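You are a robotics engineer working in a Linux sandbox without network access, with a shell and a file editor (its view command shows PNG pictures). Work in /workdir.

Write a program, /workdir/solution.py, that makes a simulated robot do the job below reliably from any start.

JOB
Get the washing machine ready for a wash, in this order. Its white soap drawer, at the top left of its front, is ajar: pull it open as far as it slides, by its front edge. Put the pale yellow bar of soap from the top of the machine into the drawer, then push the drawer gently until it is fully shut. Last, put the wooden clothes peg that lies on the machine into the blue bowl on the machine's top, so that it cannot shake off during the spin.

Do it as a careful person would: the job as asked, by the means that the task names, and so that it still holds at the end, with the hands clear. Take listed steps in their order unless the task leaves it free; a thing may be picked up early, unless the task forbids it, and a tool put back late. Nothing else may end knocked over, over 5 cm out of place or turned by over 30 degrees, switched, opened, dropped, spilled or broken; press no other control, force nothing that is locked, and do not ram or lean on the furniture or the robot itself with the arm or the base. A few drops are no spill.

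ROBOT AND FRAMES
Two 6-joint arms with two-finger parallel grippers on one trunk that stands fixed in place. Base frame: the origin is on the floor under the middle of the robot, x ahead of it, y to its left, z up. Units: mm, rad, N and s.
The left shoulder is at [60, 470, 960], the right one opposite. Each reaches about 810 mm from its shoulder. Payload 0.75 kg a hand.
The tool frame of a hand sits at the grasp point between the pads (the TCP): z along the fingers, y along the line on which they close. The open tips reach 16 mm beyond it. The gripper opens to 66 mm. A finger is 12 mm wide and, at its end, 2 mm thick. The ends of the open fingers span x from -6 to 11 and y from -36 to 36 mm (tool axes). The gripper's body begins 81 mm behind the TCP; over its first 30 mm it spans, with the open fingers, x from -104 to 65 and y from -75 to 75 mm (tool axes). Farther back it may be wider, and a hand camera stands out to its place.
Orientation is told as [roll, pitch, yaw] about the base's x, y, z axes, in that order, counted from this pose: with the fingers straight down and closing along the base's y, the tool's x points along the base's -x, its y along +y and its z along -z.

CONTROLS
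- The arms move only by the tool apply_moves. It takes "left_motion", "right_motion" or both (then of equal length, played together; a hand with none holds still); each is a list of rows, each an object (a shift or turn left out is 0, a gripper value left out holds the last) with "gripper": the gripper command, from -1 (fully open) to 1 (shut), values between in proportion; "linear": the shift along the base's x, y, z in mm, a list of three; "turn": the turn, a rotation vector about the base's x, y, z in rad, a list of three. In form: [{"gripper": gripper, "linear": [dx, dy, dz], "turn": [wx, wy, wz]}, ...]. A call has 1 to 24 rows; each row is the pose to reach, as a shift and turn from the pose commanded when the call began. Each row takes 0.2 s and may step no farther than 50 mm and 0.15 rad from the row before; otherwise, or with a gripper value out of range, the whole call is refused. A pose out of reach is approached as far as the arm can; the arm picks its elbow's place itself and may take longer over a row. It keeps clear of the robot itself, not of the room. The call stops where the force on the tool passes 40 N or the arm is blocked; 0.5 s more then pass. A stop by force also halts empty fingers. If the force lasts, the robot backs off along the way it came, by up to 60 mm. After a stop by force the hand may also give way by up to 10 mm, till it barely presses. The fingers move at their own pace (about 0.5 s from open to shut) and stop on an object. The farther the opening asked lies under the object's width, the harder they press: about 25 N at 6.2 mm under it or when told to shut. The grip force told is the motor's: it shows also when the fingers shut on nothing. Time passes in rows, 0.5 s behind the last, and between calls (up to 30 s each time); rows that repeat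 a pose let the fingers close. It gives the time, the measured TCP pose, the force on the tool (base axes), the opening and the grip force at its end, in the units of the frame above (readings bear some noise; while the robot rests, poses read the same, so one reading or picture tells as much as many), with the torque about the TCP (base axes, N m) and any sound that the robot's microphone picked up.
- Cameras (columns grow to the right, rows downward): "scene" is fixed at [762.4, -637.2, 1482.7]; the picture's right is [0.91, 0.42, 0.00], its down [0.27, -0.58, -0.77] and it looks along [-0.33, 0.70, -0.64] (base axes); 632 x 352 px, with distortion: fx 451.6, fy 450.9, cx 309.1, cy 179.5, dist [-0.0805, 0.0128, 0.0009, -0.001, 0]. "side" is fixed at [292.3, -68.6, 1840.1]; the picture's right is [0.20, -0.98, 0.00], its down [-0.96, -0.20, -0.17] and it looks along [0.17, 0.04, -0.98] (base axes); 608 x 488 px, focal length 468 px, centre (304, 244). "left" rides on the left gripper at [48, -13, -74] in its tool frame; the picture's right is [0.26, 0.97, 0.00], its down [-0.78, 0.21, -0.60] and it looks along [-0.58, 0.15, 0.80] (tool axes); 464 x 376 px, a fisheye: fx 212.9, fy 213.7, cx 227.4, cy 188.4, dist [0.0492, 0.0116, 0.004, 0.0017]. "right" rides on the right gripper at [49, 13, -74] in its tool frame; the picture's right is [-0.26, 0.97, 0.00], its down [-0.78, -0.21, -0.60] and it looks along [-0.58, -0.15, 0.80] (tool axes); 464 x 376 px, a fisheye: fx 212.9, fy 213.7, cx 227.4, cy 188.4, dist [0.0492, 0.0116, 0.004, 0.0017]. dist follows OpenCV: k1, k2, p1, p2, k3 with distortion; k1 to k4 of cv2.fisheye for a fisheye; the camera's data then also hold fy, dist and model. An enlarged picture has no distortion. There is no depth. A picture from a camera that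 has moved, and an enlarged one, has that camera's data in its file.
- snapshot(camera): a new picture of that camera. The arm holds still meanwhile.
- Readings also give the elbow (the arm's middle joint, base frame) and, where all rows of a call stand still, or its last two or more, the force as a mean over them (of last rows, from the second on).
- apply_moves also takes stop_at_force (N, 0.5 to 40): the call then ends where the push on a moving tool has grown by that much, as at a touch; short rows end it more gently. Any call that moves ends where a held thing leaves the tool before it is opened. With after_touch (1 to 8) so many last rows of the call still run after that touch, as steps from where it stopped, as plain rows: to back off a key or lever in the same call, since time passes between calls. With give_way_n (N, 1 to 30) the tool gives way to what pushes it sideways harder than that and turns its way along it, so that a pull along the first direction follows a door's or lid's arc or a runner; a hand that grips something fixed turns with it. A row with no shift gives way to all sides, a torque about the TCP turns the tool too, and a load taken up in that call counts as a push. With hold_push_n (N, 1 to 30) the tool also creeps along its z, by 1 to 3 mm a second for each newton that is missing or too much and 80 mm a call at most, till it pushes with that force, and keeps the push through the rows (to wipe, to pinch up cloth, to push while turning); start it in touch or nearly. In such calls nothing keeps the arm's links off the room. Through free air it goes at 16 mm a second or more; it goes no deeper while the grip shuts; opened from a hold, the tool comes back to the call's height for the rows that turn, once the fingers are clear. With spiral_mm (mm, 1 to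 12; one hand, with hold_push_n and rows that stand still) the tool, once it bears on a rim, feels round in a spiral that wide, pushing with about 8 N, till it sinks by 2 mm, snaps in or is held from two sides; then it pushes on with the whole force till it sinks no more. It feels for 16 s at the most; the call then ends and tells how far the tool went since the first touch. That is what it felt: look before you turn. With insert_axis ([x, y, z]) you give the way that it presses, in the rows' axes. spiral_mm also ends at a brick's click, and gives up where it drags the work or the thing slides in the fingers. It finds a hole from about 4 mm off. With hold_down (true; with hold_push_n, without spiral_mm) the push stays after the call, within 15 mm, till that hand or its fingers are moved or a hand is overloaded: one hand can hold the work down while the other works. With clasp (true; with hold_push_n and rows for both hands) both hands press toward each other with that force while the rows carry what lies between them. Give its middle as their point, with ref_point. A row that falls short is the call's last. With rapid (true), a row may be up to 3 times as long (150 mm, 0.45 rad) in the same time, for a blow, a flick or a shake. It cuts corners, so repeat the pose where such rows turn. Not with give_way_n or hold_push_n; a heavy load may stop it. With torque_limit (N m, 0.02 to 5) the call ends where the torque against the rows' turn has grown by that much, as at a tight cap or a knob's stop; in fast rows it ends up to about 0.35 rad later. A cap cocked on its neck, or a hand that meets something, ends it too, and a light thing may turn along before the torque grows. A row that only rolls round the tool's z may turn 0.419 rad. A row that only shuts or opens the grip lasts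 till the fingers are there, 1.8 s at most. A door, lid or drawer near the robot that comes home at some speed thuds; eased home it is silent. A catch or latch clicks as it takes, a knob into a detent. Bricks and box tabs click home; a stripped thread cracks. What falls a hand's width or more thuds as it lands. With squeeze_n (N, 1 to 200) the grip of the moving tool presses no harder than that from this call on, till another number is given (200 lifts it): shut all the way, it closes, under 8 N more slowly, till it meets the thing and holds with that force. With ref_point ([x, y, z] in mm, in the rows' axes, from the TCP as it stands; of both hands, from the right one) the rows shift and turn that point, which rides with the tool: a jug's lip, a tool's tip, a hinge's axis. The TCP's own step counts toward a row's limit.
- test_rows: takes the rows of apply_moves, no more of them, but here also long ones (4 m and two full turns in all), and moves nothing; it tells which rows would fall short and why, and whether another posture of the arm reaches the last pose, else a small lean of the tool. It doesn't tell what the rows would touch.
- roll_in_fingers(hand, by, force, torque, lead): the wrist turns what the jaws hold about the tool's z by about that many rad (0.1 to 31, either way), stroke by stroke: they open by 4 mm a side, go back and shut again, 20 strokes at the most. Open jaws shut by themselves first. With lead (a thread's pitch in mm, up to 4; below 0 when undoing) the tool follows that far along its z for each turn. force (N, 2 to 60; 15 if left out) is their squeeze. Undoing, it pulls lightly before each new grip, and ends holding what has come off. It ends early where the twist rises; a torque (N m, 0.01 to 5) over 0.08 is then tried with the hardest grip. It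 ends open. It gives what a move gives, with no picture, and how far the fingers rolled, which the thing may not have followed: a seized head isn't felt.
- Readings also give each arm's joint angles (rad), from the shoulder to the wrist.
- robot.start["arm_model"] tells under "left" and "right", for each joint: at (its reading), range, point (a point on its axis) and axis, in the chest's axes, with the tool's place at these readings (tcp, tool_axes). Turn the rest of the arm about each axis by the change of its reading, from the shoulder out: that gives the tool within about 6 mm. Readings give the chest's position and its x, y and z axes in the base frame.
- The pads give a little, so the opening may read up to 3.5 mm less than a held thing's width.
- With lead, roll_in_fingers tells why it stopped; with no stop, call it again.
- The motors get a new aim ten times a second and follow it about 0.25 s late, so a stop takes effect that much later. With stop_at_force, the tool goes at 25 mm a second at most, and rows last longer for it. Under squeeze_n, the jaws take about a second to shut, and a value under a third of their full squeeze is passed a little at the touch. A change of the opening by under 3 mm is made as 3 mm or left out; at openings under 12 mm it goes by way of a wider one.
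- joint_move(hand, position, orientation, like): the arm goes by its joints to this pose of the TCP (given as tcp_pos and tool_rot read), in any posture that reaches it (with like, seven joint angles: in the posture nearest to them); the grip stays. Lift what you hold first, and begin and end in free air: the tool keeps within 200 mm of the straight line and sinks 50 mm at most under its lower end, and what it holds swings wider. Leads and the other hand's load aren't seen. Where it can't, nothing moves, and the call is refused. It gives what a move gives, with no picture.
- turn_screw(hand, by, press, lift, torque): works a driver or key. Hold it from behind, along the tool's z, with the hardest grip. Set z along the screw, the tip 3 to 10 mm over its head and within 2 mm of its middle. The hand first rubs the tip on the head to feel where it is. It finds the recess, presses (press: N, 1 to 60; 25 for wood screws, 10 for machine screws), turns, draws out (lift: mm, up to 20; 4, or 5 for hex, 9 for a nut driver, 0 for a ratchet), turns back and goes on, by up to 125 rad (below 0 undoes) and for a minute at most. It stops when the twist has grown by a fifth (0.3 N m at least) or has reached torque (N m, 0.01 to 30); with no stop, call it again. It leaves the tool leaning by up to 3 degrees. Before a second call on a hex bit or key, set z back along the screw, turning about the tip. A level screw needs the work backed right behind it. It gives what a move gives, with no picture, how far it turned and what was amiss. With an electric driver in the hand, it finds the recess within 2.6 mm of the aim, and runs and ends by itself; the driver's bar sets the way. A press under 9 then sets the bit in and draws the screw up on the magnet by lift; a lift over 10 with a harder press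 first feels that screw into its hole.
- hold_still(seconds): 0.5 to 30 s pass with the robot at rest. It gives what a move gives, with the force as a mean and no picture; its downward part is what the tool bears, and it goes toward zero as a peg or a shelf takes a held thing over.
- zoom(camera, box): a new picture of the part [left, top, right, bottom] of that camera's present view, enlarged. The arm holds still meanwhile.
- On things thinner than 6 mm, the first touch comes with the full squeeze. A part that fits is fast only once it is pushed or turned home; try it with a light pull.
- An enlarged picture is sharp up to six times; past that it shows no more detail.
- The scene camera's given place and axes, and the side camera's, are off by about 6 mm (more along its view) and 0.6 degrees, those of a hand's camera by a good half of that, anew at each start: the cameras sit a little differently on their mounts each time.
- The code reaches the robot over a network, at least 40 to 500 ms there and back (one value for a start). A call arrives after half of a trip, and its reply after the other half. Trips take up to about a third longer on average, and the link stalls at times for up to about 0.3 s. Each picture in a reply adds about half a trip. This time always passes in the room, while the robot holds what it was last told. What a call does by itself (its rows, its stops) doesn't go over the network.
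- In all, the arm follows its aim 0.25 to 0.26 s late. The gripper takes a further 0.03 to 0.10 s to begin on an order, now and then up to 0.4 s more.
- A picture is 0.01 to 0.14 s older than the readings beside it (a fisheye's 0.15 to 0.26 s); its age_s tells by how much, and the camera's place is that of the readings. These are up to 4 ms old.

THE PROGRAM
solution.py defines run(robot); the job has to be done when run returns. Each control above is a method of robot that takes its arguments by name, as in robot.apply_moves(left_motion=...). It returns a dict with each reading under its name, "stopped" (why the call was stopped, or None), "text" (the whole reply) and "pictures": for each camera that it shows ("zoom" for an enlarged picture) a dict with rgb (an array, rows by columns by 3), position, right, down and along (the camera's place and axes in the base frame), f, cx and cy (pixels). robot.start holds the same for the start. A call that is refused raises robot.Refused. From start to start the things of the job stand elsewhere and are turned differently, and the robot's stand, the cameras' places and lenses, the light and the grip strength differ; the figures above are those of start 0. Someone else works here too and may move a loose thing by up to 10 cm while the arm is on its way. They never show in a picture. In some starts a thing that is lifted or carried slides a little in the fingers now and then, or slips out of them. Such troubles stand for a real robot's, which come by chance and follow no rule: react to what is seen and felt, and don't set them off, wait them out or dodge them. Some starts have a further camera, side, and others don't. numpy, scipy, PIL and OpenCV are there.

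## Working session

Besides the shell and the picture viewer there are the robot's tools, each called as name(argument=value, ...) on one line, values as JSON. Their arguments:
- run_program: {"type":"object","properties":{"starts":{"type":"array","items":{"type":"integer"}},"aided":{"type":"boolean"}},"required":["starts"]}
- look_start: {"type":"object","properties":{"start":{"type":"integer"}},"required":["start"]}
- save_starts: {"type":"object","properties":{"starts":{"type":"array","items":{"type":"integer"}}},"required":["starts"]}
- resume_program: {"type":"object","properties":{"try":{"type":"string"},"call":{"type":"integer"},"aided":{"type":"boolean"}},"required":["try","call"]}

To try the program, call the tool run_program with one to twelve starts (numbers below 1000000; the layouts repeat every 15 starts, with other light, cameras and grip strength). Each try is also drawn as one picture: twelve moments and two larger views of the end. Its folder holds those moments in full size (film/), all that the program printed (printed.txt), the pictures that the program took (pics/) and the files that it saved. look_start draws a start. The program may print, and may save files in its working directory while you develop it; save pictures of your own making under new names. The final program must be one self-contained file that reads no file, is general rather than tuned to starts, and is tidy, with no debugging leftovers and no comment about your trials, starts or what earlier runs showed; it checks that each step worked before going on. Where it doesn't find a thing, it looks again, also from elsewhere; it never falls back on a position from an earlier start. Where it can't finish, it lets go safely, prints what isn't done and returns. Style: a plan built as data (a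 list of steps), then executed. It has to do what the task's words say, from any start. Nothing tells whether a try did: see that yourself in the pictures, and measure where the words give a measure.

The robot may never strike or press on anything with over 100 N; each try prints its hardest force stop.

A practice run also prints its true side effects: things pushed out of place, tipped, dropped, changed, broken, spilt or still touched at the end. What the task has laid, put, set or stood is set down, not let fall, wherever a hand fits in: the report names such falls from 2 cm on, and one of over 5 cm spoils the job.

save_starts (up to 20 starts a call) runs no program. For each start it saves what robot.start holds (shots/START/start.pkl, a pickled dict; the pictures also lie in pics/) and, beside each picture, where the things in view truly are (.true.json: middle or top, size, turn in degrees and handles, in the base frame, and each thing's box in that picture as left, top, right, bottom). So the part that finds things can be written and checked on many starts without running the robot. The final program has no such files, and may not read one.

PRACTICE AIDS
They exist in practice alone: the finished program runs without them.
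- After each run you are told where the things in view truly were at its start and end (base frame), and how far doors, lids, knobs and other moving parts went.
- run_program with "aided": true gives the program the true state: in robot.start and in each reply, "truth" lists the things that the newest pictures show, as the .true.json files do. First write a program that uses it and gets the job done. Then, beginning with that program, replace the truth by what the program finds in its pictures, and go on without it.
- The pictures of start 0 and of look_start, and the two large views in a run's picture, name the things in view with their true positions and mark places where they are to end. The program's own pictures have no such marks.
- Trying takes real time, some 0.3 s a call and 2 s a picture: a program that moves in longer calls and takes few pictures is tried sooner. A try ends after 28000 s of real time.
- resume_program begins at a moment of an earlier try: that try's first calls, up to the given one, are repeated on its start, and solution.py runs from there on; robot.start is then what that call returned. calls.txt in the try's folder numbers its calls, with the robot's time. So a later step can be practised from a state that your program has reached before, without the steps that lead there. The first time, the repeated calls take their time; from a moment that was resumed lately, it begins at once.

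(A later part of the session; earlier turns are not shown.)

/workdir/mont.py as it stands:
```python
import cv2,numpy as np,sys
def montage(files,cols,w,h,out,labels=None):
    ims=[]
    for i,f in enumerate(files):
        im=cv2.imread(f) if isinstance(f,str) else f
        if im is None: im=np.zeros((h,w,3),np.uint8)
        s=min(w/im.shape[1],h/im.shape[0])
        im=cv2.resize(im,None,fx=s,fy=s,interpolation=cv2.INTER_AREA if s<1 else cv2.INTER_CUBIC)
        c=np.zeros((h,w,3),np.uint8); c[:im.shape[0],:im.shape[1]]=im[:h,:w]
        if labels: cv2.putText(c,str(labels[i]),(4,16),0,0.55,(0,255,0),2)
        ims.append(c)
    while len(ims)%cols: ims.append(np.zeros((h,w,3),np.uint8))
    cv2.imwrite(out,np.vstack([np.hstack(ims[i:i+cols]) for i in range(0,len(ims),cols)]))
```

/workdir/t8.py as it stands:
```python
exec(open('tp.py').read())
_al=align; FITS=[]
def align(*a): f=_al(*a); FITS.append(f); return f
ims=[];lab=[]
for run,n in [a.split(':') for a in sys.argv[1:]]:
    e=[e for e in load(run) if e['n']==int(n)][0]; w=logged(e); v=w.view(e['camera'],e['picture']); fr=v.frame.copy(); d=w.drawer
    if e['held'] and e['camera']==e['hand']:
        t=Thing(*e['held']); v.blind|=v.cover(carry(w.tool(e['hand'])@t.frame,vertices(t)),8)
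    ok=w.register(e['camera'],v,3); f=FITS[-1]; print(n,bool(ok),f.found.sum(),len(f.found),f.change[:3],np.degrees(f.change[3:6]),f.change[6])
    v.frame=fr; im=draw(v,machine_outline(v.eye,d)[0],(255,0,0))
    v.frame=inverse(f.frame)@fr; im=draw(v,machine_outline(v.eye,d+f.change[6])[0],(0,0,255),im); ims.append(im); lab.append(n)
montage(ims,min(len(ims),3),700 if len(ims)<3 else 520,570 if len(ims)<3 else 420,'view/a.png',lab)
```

```bash
cd /workdir; python3 t15.py 022_start1:117 022_start1:119 022_start1:157 022_start1:162 022_start1:165 021_start0:115 021_start0:118 021_start14:102; cp view/a.png view/b.png; python3 t8.py 022_start1:117 022_start1:162
```

```text
Traceback (most recent call last):
  File "/workdir/t15.py", line 6, in <module>
    e=[e for e in load(run) if e['n']==int(n)][0]; w,v,f=prep(e); FF.clear()
      ~~~~~~~~~~~~~~~~~~~~~~~~~~~~~~~~~~~~~~~~^^^
IndexError: list index out of range
Traceback (most recent call last):
  File "/workdir/t8.py", line 6, in <module>
    e=[e for e in load(run) if e['n']==int(n)][0]; w=logged(e); v=w.view(e['camera'],e['picture']); fr=v.frame.copy(); d=w.drawer
      ~~~~~~~~~~~~~~~~~~~~~~~~~~~~~~~~~~~~~~~~^^^
IndexError: list index out of range
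```

View /workdir/view/b.png

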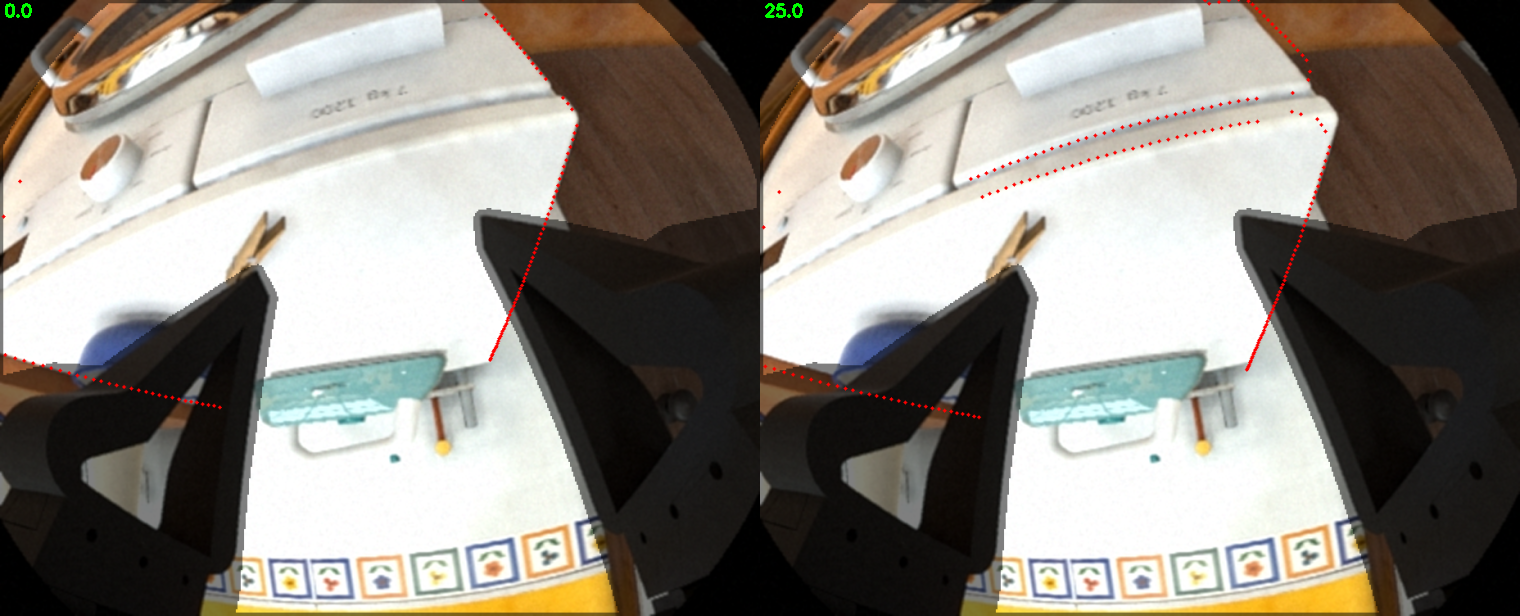

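View /workdir/view/a.png

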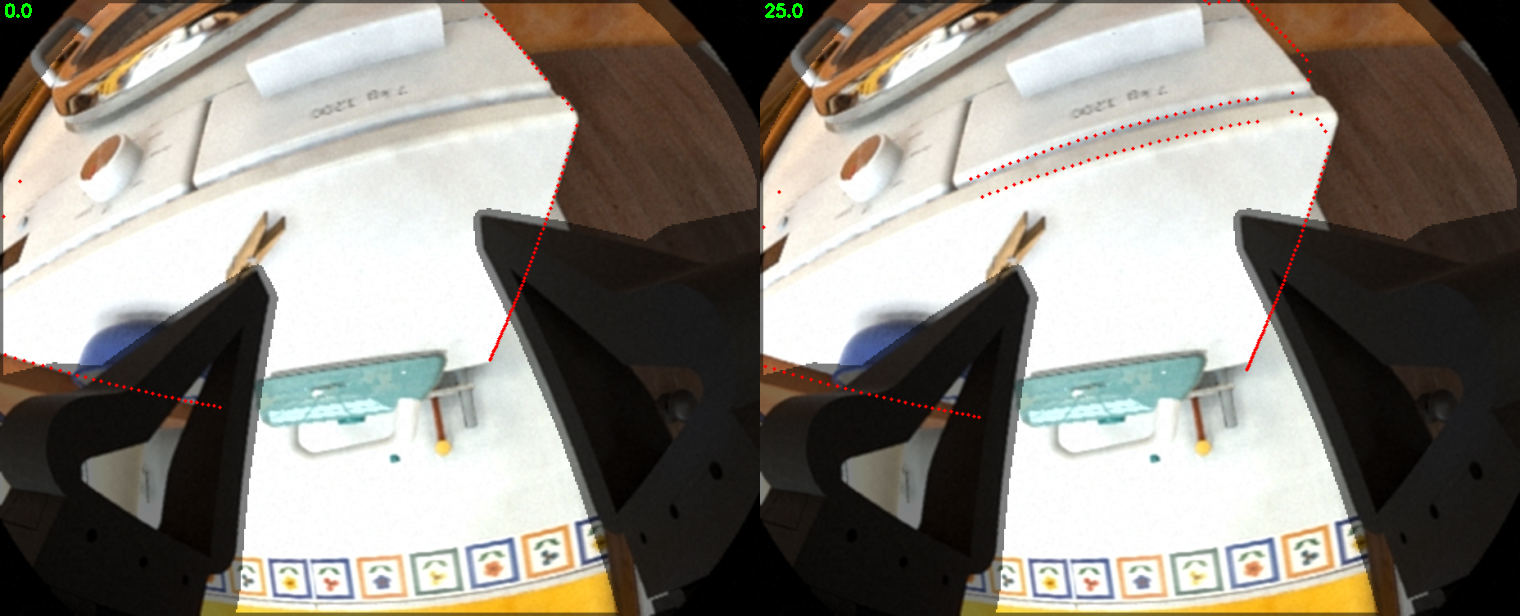

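```bash
cd /workdir; ls; ls runs | tail -20; wc -l src/*; cat build.sh tp.py sub.py dv
```

```text
ba1.py
body.py
build.sh
cal.py
corr.pkl
dev_survey.py
dv
e1.py
e2.py
e3.py
geo.py
keep_dev.py
kin.py
lay.py
mont.py
o1.txt
o2.txt
pics
runs
shots
solution.py
src
start0
sub.py
summ.py
t1.py
t10.py
t11.py
t13.py
t14.py
t15.py
t16.py
t17.py
t18.py
t2.py
t3.py
t4.py
t5.py
t6.py
t7.py
t8.py
t9.py
tp.py
trk.py
view
xlib.py
018_start16
019_start0
019_start1
019_start11
019_start12
019_start13
019_start14
020_start1
021_start0
021_start1
021_start12
021_start13
021_start14
021_start8
022_start0
022_start1
022_start12
022_start14
022_start3
022_start5
  107 src/a_head.py
  102 src/b_arm.py
  236 src/c_view.py
  202 src/d_find.py
  179 src/e_world.py
  261 src/f_plan.py
  150 src/g_move.py
  302 src/h_job.py
   69 src/z_dev.py
 1608 total
#!/bin/sh
# build.sh dev|final
cd /workdir
if [ "$1" = final ]; then cat src/[a-y]_*.py > solution.py; else cat src/[a-z]_*.py > solution.py; fi
python3 -c "import solution" && wc -l solution.py
# offline helpers
import pickle,json,glob,time,sys
exec(''.join(open(f).read() for f in sorted(glob.glob('/workdir/src/[a-y]_*.py'))))
from mont import montage
import geo,trk
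np.set_printoptions(suppress=True,precision=1,linewidth=220)
def MF(s): return pose(*trk.MF(s))
def reading(st,h): return pose(Rotation.from_euler('xyz',st[h+'_tool_rot']).as_matrix(),st[h+'_tcp_pos'])@DOWN
def draw(view,P,col,im=None,z=2):
    if im is None:
        im=cv2.resize(np.ascontiguousarray(view.rgb.astype(np.uint8)[:,:,::-1]),None,fx=z,fy=z,interpolation=cv2.INTER_CUBIC); im[cv2.resize(view.blind,None,fx=z,fy=z)>0]//=2
    for p in view.project(P): cv2.circle(im,(int(np.clip((p[0]+.5)*z,-99,9999)),int(np.clip((p[1]+.5)*z,-99,9999))),2,col,-1)
    return im
NAMES={'soap':'home-made soap bar','peg':'clothes peg','bowl':'bowl'}
def true_pose(th,n,M):
    t=th[NAMES[n]]; return inverse(M)@shift(*t['centre'])@spin('z',np.radians(t['yaw']))
class Fake:
    def __init__(s,st): s.start=st
def world_from(st):
    r=Fake(st); arms={h:Arm(r,h) for h in HANDS}; return World(arms,st['pictures'])
def yaw_of(T): return np.degrees(np.arctan2(T[1,0],T[0,0]))
def terr(thing,T):
    return np.r_[thing.frame[:2,3]-T[:2,3],(yaw_of(thing.frame)-yaw_of(T)+90)%180-90 if thing.name!='bowl' else 0]
class FA:
    def __init__(s,j,o): s.joints,s.opening=j,o
def logged(e):
    import copy as cp
    w=World.__new__(World); w.__dict__.update(cp.deepcopy(e['world'])); w.arms={h:FA(*a) for h,a in e['arms'].items()}
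    w.things={k:Thing(*v) for k,v in e['things'].items()}; w.finger_pictures={h:[] for h in HANDS}
    return w
def load(run): return pickle.load(open(glob.glob(f'/workdir/runs/{run}*/log.pkl')[0],'rb'))
def show(run,ns,out='view/a.png',cols=3,z=2):
    ims=[];lab=[]
    for e in load(run):
        if e['n'] not in ns: continue
        w=logged(e); v=w.view(e['camera'],e['picture'])
        if e['held']: 
            t=Thing(*e['held']); v.blind|=v.cover(carry(w.tool(e['hand'])@t.frame,thing_points(t)),8)
        f=w.register(e['camera'],v,6)
        P,T,O,S=machine_outline(v.eye,w.drawer); im=draw(v,P,(0,0,255),z=z)
        ims.append(im); lab.append(f"{e['n']} "+(f'{f.found.sum()}/{len(f.found)}' if f else 'nofit'))
    montage(ims,cols,620,500,out,lab)
def prep(e):
    w=logged(e); v=w.view(e['camera'],e['picture'])
    b=v.blind.copy()
    if e['held'] and e['camera']==e['hand']:
        t=Thing(*e['held']); v.blind|=v.cover(carry(w.tool(e['hand'])@t.frame,thing_points(t)),8)
    f=w.register(e['camera'],v,2); v.blind=b
    return w,v,f
def crop_thing(e,name,half=110,z=2):
    w,v,f=prep(e); T=true_pose(e['truth'],name,e['M']); u=v.project(T[:3,3][None])[0].astype(int)
    t=np.clip(tints(v)[name]*170,0,255).astype(np.uint8)
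    a=np.ascontiguousarray(v.rgb.astype(np.uint8)[:,:,::-1]); b=cv2.cvtColor(t,cv2.COLOR_GRAY2BGR); b[v.blind>0,0]=120
    u=np.clip(u,0,[v.rgb.shape[1],v.rgb.shape[0]])
    cut=lambda im: np.pad(im,((half,half),(half,half),(0,0)))[u[1]:u[1]+2*half,u[0]:u[0]+2*half]
    return np.vstack([cut(a),cut(b)])
def sub(path,*pairs):
    s=open('/workdir/src/'+path).read()
    for a,b in pairs:
        if isinstance(a,tuple): a=s[s.index(a[0]):s.index(a[1],s.index(a[0]))]
        assert a in s,(path,a); s=s.replace(a,b)
    open('/workdir/src/'+path,'w').write(s)
#!/bin/sh
# dv RUN FROM TO [egrep -v pattern]
awk -v a=$2 -v b=$3 '{n=substr($1,2)+0; if(n>=a&&n<=b)print}' runs/$1*/dev.txt | grep -Ev "${4:-^XXX}" | sed 's/  */ /g; s/\[ /[/g; s/ \]/]/g; s/ t[0-9]*\]/]/; s/(array(//; s/(70.0, 50.0, 35.0)/S/; s/(72.0, 12.0, 10.0)//; s/(140.0, 140.0, 53.0)//; s/stopped in row//' | cut -c1-150
```

```bash
cd /workdir/src; cat a_head.py b_arm.py c_view.py
```

```text
"""Get a washing machine ready: open the soap drawer, put the soap in, shut it, put the peg in the bowl.

Work is planned in the machine's frame: its origin lies on the floor under the front left corner of
the top, x points into the machine, y to the left and z up. Poses are 4 x 4 matrices, lengths are mm.
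"""
from collections import namedtuple
from copy import copy
from itertools import product

import cv2
import numpy as np
from scipy.ndimage import map_coordinates
from scipy.spatial.transform import Rotation

# ---------------------------------------------------------------- shapes

Box = namedtuple("Box", "low high rounding slides")
TOP, WIDTH, DEPTH = 850.0, 595.0, 580.0
TRAVEL = 200.0
SLAB = Box((0, -WIDTH, 825), (DEPTH, 0, TOP), 4, False)
PANEL = Box((-2, -213, 727), (16.5, -2.5, 821), 4, True)
LIP = Box((-27.5, -167.5, 740), (-1, -47.5, 762), 1, True)
TRAY = Box((16.5, -197.5, 735), (230, -24, 812), 0, True)
BODY = Box((16, 1 - WIDTH, 10), (DEPTH, -1, 825), 3, False)
FASCIA = Box((0, 1 - WIDTH, 727), (20, -215, 822), 0, False)
DIAL = Box((-15, -320, 750), (5, -265, 802), 0, False)
PORTHOLE = Box((-40, -520, 200), (16, -75, 660), 0, False)
TRAY_FLOOR = 739.0
SOAP_BAY = (-110.3, -26.3)
SOAP = (70.0, 50.0, 35.0)
PEG = (72.0, 13.0, 10.0)
BOWL_RADIUS, BOWL_HEIGHT = 70.0, 53.0
IRON_HEIGHT = 155.0

# Straight edges of a finger in the tool frame, y counted from its tip: start, end, outward direction.
FINGER_EDGES = (((-2.8, 0.4, 11.5), (-22.6, 5.8, -45), (-1, 0, 0)),
                ((1.5, 0, 16), (5.7, 0, 16), (0, 0, 1)),
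                ((9.5, 4.4, 11), (17, 18.9, -25), (1, 0.3, 0)))
TIP = np.array([3.6, 0, 16])
WIDEST = 66.0


class Trouble(Exception):
    """A step cannot go on as planned."""


# ---------------------------------------------------------------- poses

def pose(rotation=np.eye(3), position=(0, 0, 0)):
    rotation, position = np.asarray(rotation, float), np.asarray(position, float)
    out = np.zeros(np.broadcast_shapes(rotation.shape[:-2], position.shape[:-1]) + (4, 4))
    out[..., :3, :3], out[..., :3, 3], out[..., 3, 3] = rotation, position, 1
    return out


def shift(x=0, y=0, z=0):
    return pose(position=np.stack(np.broadcast_arrays(x, y, z), -1))


def spin(axis, angle):
    """Turn(s) about the axis "x", "y" or "z"."""
    i, j = {"x": (1, 2), "y": (2, 0), "z": (0, 1)}[axis]
    out = np.tile(np.eye(4), np.shape(angle) + (1, 1))
    out[..., i, i] = out[..., j, j] = np.cos(angle)
    out[..., j, i], out[..., i, j] = np.sin(angle), -np.sin(angle)
    return out


def twist(vector):
    """The pose made of a shift and a rotation vector."""
    return pose(Rotation.from_rotvec(vector[3:6]).as_matrix(), vector[:3])


def inverse(frame):
    back = frame[..., :3, :3].swapaxes(-1, -2)
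    return pose(back, -(back @ frame[..., :3, 3:])[..., 0])


def carry(frame, points):
    """Points given in a frame, as seen from outside it."""
    return np.atleast_2d(points) @ frame[..., :3, :3].swapaxes(-1, -2) + frame[..., None, :3, 3]


def turn_between(start, end):
    return Rotation.from_matrix(end[:3, :3] @ start[:3, :3].T).as_rotvec()


def length(vectors):
    return np.sqrt(np.einsum("...i,...i", vectors, vectors))


def unit(vectors):
    return vectors / (length(vectors)[..., None] + 1e-9)


def combinations(*values):
    """One flat array for each argument, together covering all their combinations."""
    return [grid.ravel() for grid in np.meshgrid(*values, indexing="ij")]


def corners(low, high):
    return np.array(list(product(*zip(low, high))), float)


DOWN = pose(np.diag([-1.0, 1.0, -1.0]))


# ---------------------------------------------------------------- arms

HANDS = ("left", "right")
SHOULDERS = {"left": np.array([60, 470, 960.0]), "right": np.array([60, -470, 960.0])}
UPPER_ARM, FOREARM, HAND = (60, 0, 300), 300, 200
LONGEST = 597.0
TABLE = ((-230, -600, 770), (172, 600, 835))


def links(hand, joints):
    """Base-frame poses of the elbow, the wrist and the tool."""
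    q = np.moveaxis(joints, -1, 0)
    elbow = shift(*SHOULDERS[hand]) @ spin("z", q[0]) @ spin("y", q[1]) @ shift(*UPPER_ARM)
    wrist = elbow @ spin("y", q[2]) @ shift(z=FOREARM)
    return elbow, wrist, wrist @ spin("z", q[3]) @ spin("y", q[4]) @ spin("z", q[5]) @ shift(z=HAND)


def forward(hand, joints):
    return links(hand, joints)[2]


def solve(hand, tool, longest=LONGEST):
    """Joint angles for tool poses (the nearest, where out of reach) and the wrist's distance from the shoulder."""
    wrist = tool[..., :3, 3] - HAND * tool[..., :3, 2] - SHOULDERS[hand]
    upper, offset = length(UPPER_ARM), np.arctan2(UPPER_ARM[0], UPPER_ARM[2])
    span = np.clip(length(wrist), 50, longest)
    bend = np.arccos((span ** 2 - upper ** 2 - FOREARM ** 2) / (2 * upper * FOREARM))
    heading = np.arctan2(wrist[..., 1], wrist[..., 0])
    pitch = (np.arctan2(length(wrist[..., :2]), wrist[..., 2])
             - np.arctan2(FOREARM * np.sin(bend), upper + FOREARM * np.cos(bend)))
    rest = spin("y", -pitch - bend) @ spin("z", -heading) @ tool
    joints = [heading, pitch - offset, bend + offset, np.arctan2(rest[..., 1, 2], rest[..., 0, 2]),
              np.arccos(np.clip(rest[..., 2, 2], -1, 1)), np.arctan2(rest[..., 2, 1], -rest[..., 2, 0])]
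    return np.stack(joints, -1), length(wrist)


def play(hand, joints):
    """How far the joints rest from their command after turning forth and after turning back."""
    out = (length((links(hand, joints)[1][:3, 3] - SHOULDERS[hand])[:2]) - 450) / 100
    return (np.array([-2.7, 7 + 1.9 * out, -4.5, -2, -0.5, -3]) / 1000,
            np.array([2.7, 46.5 + 8 * out, 12, 2, 8, 3]) / 1000)


class Arm:
    """Drives one arm along joint paths, taking up the play of its joints."""

    def __init__(self, robot, hand):
        self.robot, self.hand = robot, hand
        self.read(robot.start)
        self.settle()
        self.clicked = False

    def settle(self):
        """Go on from where the arm stands."""
        self.aim = self.joints
        self.command = self.joints - np.mean(play(self.hand, self.joints), 0)

    def read(self, reply):
        turn = Rotation.from_euler("xyz", reply[self.hand + "_tool_rot"]).as_matrix()
        self.joints = solve(self.hand, pose(turn, reply[self.hand + "_tcp_pos"]) @ DOWN, 605)[0]
        self.opening = reply[self.hand + "_opening"]

    def send(self, rows):
        reply = self.robot.apply_moves(**{self.hand + "_motion": rows})
        self.read(reply)
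        self.clicked |= "click" in str(reply.get("heard"))
        return reply["stopped"]

    def grip(self, opening):
        self.send([{"gripper": float(np.clip(1 - 2 * opening / WIDEST, -1, 1))}] * 2)

    def commands_for(self, path):
        """Joint commands, one a row, under which the joints follow the path."""
        commands = [self.command]
        for joints in path:
            forth, back = play(self.hand, joints)
            wanted = joints - np.where(joints > self.aim, forth, back)
            needless = (abs(joints - self.aim) < 0.002) & (abs(wanted - commands[-1]) > 0.004)
            wanted, self.aim = np.where(needless, commands[-1], wanted), np.where(needless, self.aim, joints)
            before, after = forward(self.hand, np.array([commands[-1], wanted]))
            rows = int(max(length(after[:3, 3] - before[:3, 3]) / 42, length(turn_between(before, after)) / 0.13)) + 1
            commands += list(np.linspace(commands[-1], wanted, rows + 1)[1:])
        return commands[1:] + commands[-1:]

    def follow(self, path, touching=False):
        """Run along a path; returns why the robot stopped, or None."""
        commands = self.commands_for(path)
        for first in range(0, len(commands), 24):
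            part = np.array(commands[first:first + 24])
            start = forward(self.hand, self.command)
            stopped = self.send([{"linear": (row[:3, 3] - start[:3, 3]).tolist(), "turn": turn_between(start, row).tolist()}
                                 for row in forward(self.hand, part)])
            self.command = part[-1]
            if stopped:
                self.settle()
                return stopped
        if not touching:
            self.command = self.command + 0.8 * (self.joints - self.aim)
            self.aim = self.joints
        return None


# ---------------------------------------------------------------- pictures

def sample(image, pixels):
    return map_coordinates(image, [pixels[..., 1], pixels[..., 0]], order=1, mode="nearest")


def picture_pose(picture):
    left, _, right = np.linalg.svd(np.array([picture[axis] for axis in ("right", "down", "along")], float).T)
    return pose(left @ right, picture["position"])


class View:
    """A picture, the pose of its camera and a mask of the pixels that show the robot or nothing."""

    def __init__(self, picture, frame):
        self.frame = frame
        self.doubt = 0.5  # how well the camera's height is known
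        self.rgb = picture["rgb"].astype(np.float32)
        self.model, self.dist = picture.get("model"), picture.get("dist")
        self.focal = np.array([picture["f"], picture.get("fy", picture["f"])], float)
        self.centre = np.array([picture["cx"], picture["cy"]], float)
        self.blind = np.ones(self.rgb.shape[:2], np.uint8)
        self.blind[2:-2, 2:-2] = 0
        if self.model == "fisheye":
            rows, columns = np.indices(self.blind.shape)
            self.blind[np.hypot(columns - self.centre[0], rows - self.centre[1]) > 1.16 * self.focal[0]] = 1

    @property
    def eye(self):
        return self.frame[:3, 3]

    def project(self, points):
        """Pixels of points; those out of the lens's range land far outside the picture."""
        x, y, z = np.moveaxis((points - self.eye) @ self.frame[:3, :3], -1, 0)
        radius = np.hypot(x, y) + 1e-9
        angle = np.arctan2(radius, z)
        if self.model == "fisheye":
            capped = np.minimum(angle, 1.4)
            gain = angle * np.polyval([*self.dist[::-1], 1], capped ** 2)
        else:
            gain = np.tan(np.minimum(angle, 1.4))
            if self.model:
                gain *= np.polyval([self.dist[4], self.dist[1], self.dist[0], 1], np.minimum(gain, 1) ** 2)
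        return np.stack([x, y], -1) * (gain / radius)[..., None] * self.focal + self.centre

    def on_plane(self, pixels, height):
        """Where the rays through these pixels meet a level plane."""
        flat = (np.atleast_2d(pixels) - self.centre) / self.focal
        angles = np.linspace(0, 1.35, 200)
        rays = np.stack([np.sin(angles), 0 * angles, np.cos(angles)], 1)
        radii = (self.project(carry(self.frame, rays))[:, 0] - self.centre[0]) / self.focal[0]
        angle = np.interp(length(flat), radii, angles)
        rays = np.c_[unit(flat) * np.sin(angle)[:, None], np.cos(angle)] @ self.frame[:3, :3].T
        return self.eye + rays * ((height - self.eye[2]) / np.minimum(rays[:, 2], -1e-3))[:, None]

    def area(self, x, y, height):
        """Mask of the pixels that show a level rectangle."""
        points = self.on_plane(np.argwhere(np.ones_like(self.blind))[:, ::-1], height)[:, :2]
        return ((points > (x[0], y[0])) & (points < (x[1], y[1]))).all(1).reshape(self.blind.shape)

    def cover(self, points, margin=0):
        """Mask of the pixels that a convex body with these corners covers."""
        mask = np.zeros_like(self.blind)
        hull = cv2.convexHull(np.round(self.project(points) * 8).astype(np.int32))
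        cv2.fillConvexPoly(mask, hull, 1, shift=3)
        if margin:
            cv2.polylines(mask, [hull], True, 1, 2 * margin, shift=3)
        return mask

    def hide_balls(self, centres, radii):
        for pixel, distance, radius in zip(self.project(centres), length(centres - self.eye), radii):
            if abs(pixel).max() < 2000:
                cv2.circle(self.blind, tuple(map(int, pixel)), int(1.15 * self.focal[0] * radius / distance), 1, -1)

    def sees(self, points):
        return sample(self.blind, self.project(points)) == 0

    def normals(self, points, tangents, outward):
        """Pixels of edge points, the edge's outward normals there, and pixels per mm along them."""
        pixels = self.project(points)
        along = unit(self.project(points + 0.2 * tangents) - pixels)
        normals = along[..., ::-1] * (1, -1)
        scale = ((self.project(points + 0.2 * outward) - pixels) * normals).sum(-1) / 0.2
        return pixels, normals * np.sign(scale)[..., None], abs(scale)

    def colours(self):
        """Red, green and blue as shares of the colour of the machine's white top."""
        top = self.area((10, 400), (10 - WIDTH, -10), TOP) & (self.blind == 0)
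        seen = self.rgb[top if top.sum() > 1500 else self.blind == 0]
        white = np.median(seen[seen.min(1) >= np.percentile(seen.min(1), 60)], 0)
        return np.moveaxis(cv2.GaussianBlur(self.rgb / np.maximum(white, 20), (0, 0), 0.7), -1, 0)


# found and slides have one entry for each visible point of the outline; seen is their share of all its points.
Fit = namedtuple("Fit", "frame change covariance found slides seen")


def find_edges(view, image, pixels, normals, reach, contrast):
    """Offsets along the normals to where the image falls most steeply, and a weight for each."""
    window = 2 * int(np.clip(reach // 4, 1, 6))
    steps = np.arange(-reach - window / 2, reach + window / 2 + 0.1, 0.5)
    lines = pixels[:, None] + steps[:, None] * normals[:, None]
    sums = np.pad(np.cumsum(sample(image, lines), 1), ((0, 0), (1, 0)))
    blind = np.pad(np.cumsum(sample(view.blind, lines), 1), ((0, 0), (1, 0)))
    at = np.arange(window, len(steps) - window)
    fall = (sums[:, at] - sums[:, at - window] - sums[:, at + window + 1] + sums[:, at + 1]) / window
    fall[blind[:, at + window + 1] > blind[:, at - window]] = 0
    best = (fall * np.exp(-0.5 * (steps[at] / reach) ** 2)).argmax(1)
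    inner = np.clip(best, 1, len(at) - 2)
    before, peak, after = (fall[np.arange(len(best)), inner + i] for i in (-1, 0, 1))
    offsets = steps[at][inner] + np.clip(0.25 * (before - after) / np.minimum(before - 2 * peak + after, -1e-6), -0.5, 0.5)
    good = (best == inner) & (peak > contrast) & (before > 0) & (after > 0)
    return offsets, good * np.minimum(peak / (3 * contrast), 1)


def align(view, image, outline, frame, pivot, covariance, reaches, contrast):
    """Move a body from its expected pose until its outline lies on the edges of a bright area in the image.

    outline(eye, slide) gives edge points, tangents, outward normals and which points slide, in the body's frame.
    The covariance is that of the expected pose: shift and turn in the pivot's axes, then the slide.
    """
    change, prior = np.zeros(7), np.linalg.inv(covariance)
    for reach in reaches:
        placed = pivot @ twist(change) @ inverse(pivot) @ frame
        points, tangents, outward, slides = outline(carry(inverse(placed), view.eye)[0], change[6])
        points, turn = carry(placed, points), placed[:3, :3].T
        pixels, normals, scale = view.normals(points, tangents @ turn, outward @ turn)
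        offsets, weights = find_edges(view, image, pixels, normals, reach, contrast)
        push = outward @ turn @ pivot[:3, :3]
        lever = carry(inverse(pivot), points) - change[:3]
        slopes = np.c_[push, np.cross(lever, push), -outward[:, 0] * slides] * scale[:, None]
        step, tolerance = np.zeros(7), max(0.6, reach / 5)
        for _ in range(5):
            trust = weights / (1 + ((offsets - slopes @ step) / tolerance) ** 2) / (3 * tolerance) ** 2
            information = slopes.T @ (slopes * trust[:, None]) + prior
            step = np.linalg.solve(information, slopes.T @ (trust * offsets) - prior @ change)
        change += step
    found = (weights > 0) & (abs(offsets - slopes @ step) < np.maximum(1.3, scale))
    visible = np.all([sample(view.blind, pixels + side * normals) == 0 for side in (-2, 2)], 0)
    return Fit(pivot @ twist(change) @ inverse(pivot) @ frame, change, np.linalg.inv(information),
               found[visible], slides[visible] > 0, visible.mean() if len(visible) else 0)


def box_outline(low, high, rounding, eye, density=0.025):
    """Points, tangents and outward normals of a rounded box's silhouette."""
    low, high = np.add(low, rounding), np.subtract(high, rounding)
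    parts = [np.zeros((0, 9))]
    for a, side_b, side_c in product(range(3), (-1, 1), (-1, 1)):
        b, c = (a + 1) % 3, (a + 2) % 3
        point, sides = np.zeros(3), np.zeros(3)
        sides[[b, c]] = side_b, side_c
        point[[b, c]] = np.where(sides > 0, high, low)[[b, c]]
        facing = sides * (eye - point) > 0
        if facing[b] == facing[c]:
            continue
        tangent = np.eye(3)[a]
        normal = unit(np.cross(tangent, point - eye))
        normal *= np.sign(normal @ sides)
        point[a] = low[a] + 2
        while point[a] < high[a] - 1:
            parts.append(np.r_[point + rounding * normal, tangent, normal][None])
            point[a] += max(2, density * length(point - eye))
    return np.split(np.vstack(parts), 3, axis=1)


def slid(box, drawer):
    """Low and high corner of a part of the machine with the drawer so far open."""
    offset = (drawer * box.slides, 0, 0)
    return np.subtract(box.low, offset), np.subtract(box.high, offset)


def ray_hits(eye, targets, low, high):
    """How far along each ray from the eye a box begins; the target lies at 1."""
    rays = targets - eye
    rays[abs(rays) < 1e-9] = 1e-9
    a, b = (low - eye) / rays, (high - eye) / rays
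    enter, leave = np.minimum(a, b).max(1), np.maximum(a, b).min(1)
    return np.where((leave > enter) & (leave > 0), enter, np.inf)


def machine_outline(eye, drawer):
    """The machine's edges that stand out against the room or against the drawer's shaded inside."""
    boxes = (SLAB, PANEL, LIP, TRAY, BODY, FASCIA, DIAL, PORTHOLE)
    parts = []
    for own, box in enumerate(boxes[:5]):
        points, tangents, outward = box_outline(*slid(box, drawer), box.rounding, eye, 0.1 if box is BODY else 0.025)
        beyond = points + outward * 0.012 * length(points - eye)[:, None]
        behind, before = (np.array([ray_hits(eye, targets, *slid(other, drawer)) for other in boxes])
                          for targets in (beyond, points - 0.3 * outward))
        behind[own] = before[own] = np.inf
        distance = behind.min(0)
        height = eye[2] + (beyond[:, 2] - eye[2]) * np.minimum(distance, 100)
        shaded = (behind.argmin(0) == boxes.index(TRAY)) & (height > TRAY.high[2] - 0.1) & (distance > 1)
        keep = (before.min(0) > 1) & (np.isinf(distance) | shaded) & (points[:, 0] < DEPTH - 20)
        if box is BODY:
            keep &= abs(tangents[:, 2]) > 0.5
        moves = box.slides & (box is not TRAY)
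        parts.append(np.c_[points, tangents, outward, np.full(len(points), moves)][keep])
    parts = np.vstack(parts)
    return parts[:, :3], parts[:, 3:6], parts[:, 6:9], parts[:, 9]


def finger_slices(opening):
    """Convex pieces that make up the two fingers, as corner points in the tool frame."""
    # Back from the tip: z, far and near x, inner and outer y.
    sections = ((16, -1.2, 8.5, 0, 2.3), (-10, -10.5, 14, 2.4, 13), (-35, -19, 19, 4.8, 23),
                (-46, -23, 32, 5.8, 25), (-60, -28, 32, 7.2, 25), (-85, -28, 20, 7.2, 42))
    rings = [corners((far, inner, z), (near, outer, z))[::2] + (0, opening / 2, 0)
             for z, far, near, inner, outer in sections]
    return [np.vstack([a + (b - a) * share for share in (0, 0.5, 1)]) * (1, side, 1)
            for side in (-1, 1) for a, b in zip(rings, rings[1:])]


def mount_error(view, red):
    """How far a hand's camera sits from its given place, from the outline of the open fingers.

    The view's frame is the camera's given pose in the tool frame.
    """
    edges = []
    for side, (start, end, outward) in product((-1, 1), FINGER_EDGES):
        start, end = (np.add(point, (0, WIDEST / 2, 0)) * (1, side, 1) for point in (start, end))
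        for point in np.linspace(start, end, 3 + int(length(end - start) / 5)):
            edges.append([point, unit(end - start), np.multiply(outward, (1, side, 1))])
    points, tangents, outward = np.moveaxis(np.array(edges), 1, 0)
    normals = view.normals(points, tangents, outward)[1]
    best = np.zeros(3)
    for step, span, gap in ((1.0, 10, 2.5), (0.25, 6, 1.0)):
        steps = step * np.arange(-span, span + 1)
        errors = best + np.stack(combinations(steps, steps, steps), 1)
        pixels = view.project(points - errors[:, None])
        outside, inside = sample(red, pixels + gap * normals), sample(red, pixels - gap * normals)
        scale = sample(red, pixels + 3 * normals) + sample(red, pixels - 3 * normals) + 10
        best = errors[np.clip((outside - inside) / scale, -0.2, 0.3 if gap > 1 else 1).sum(1).argmax()]
    return best
```

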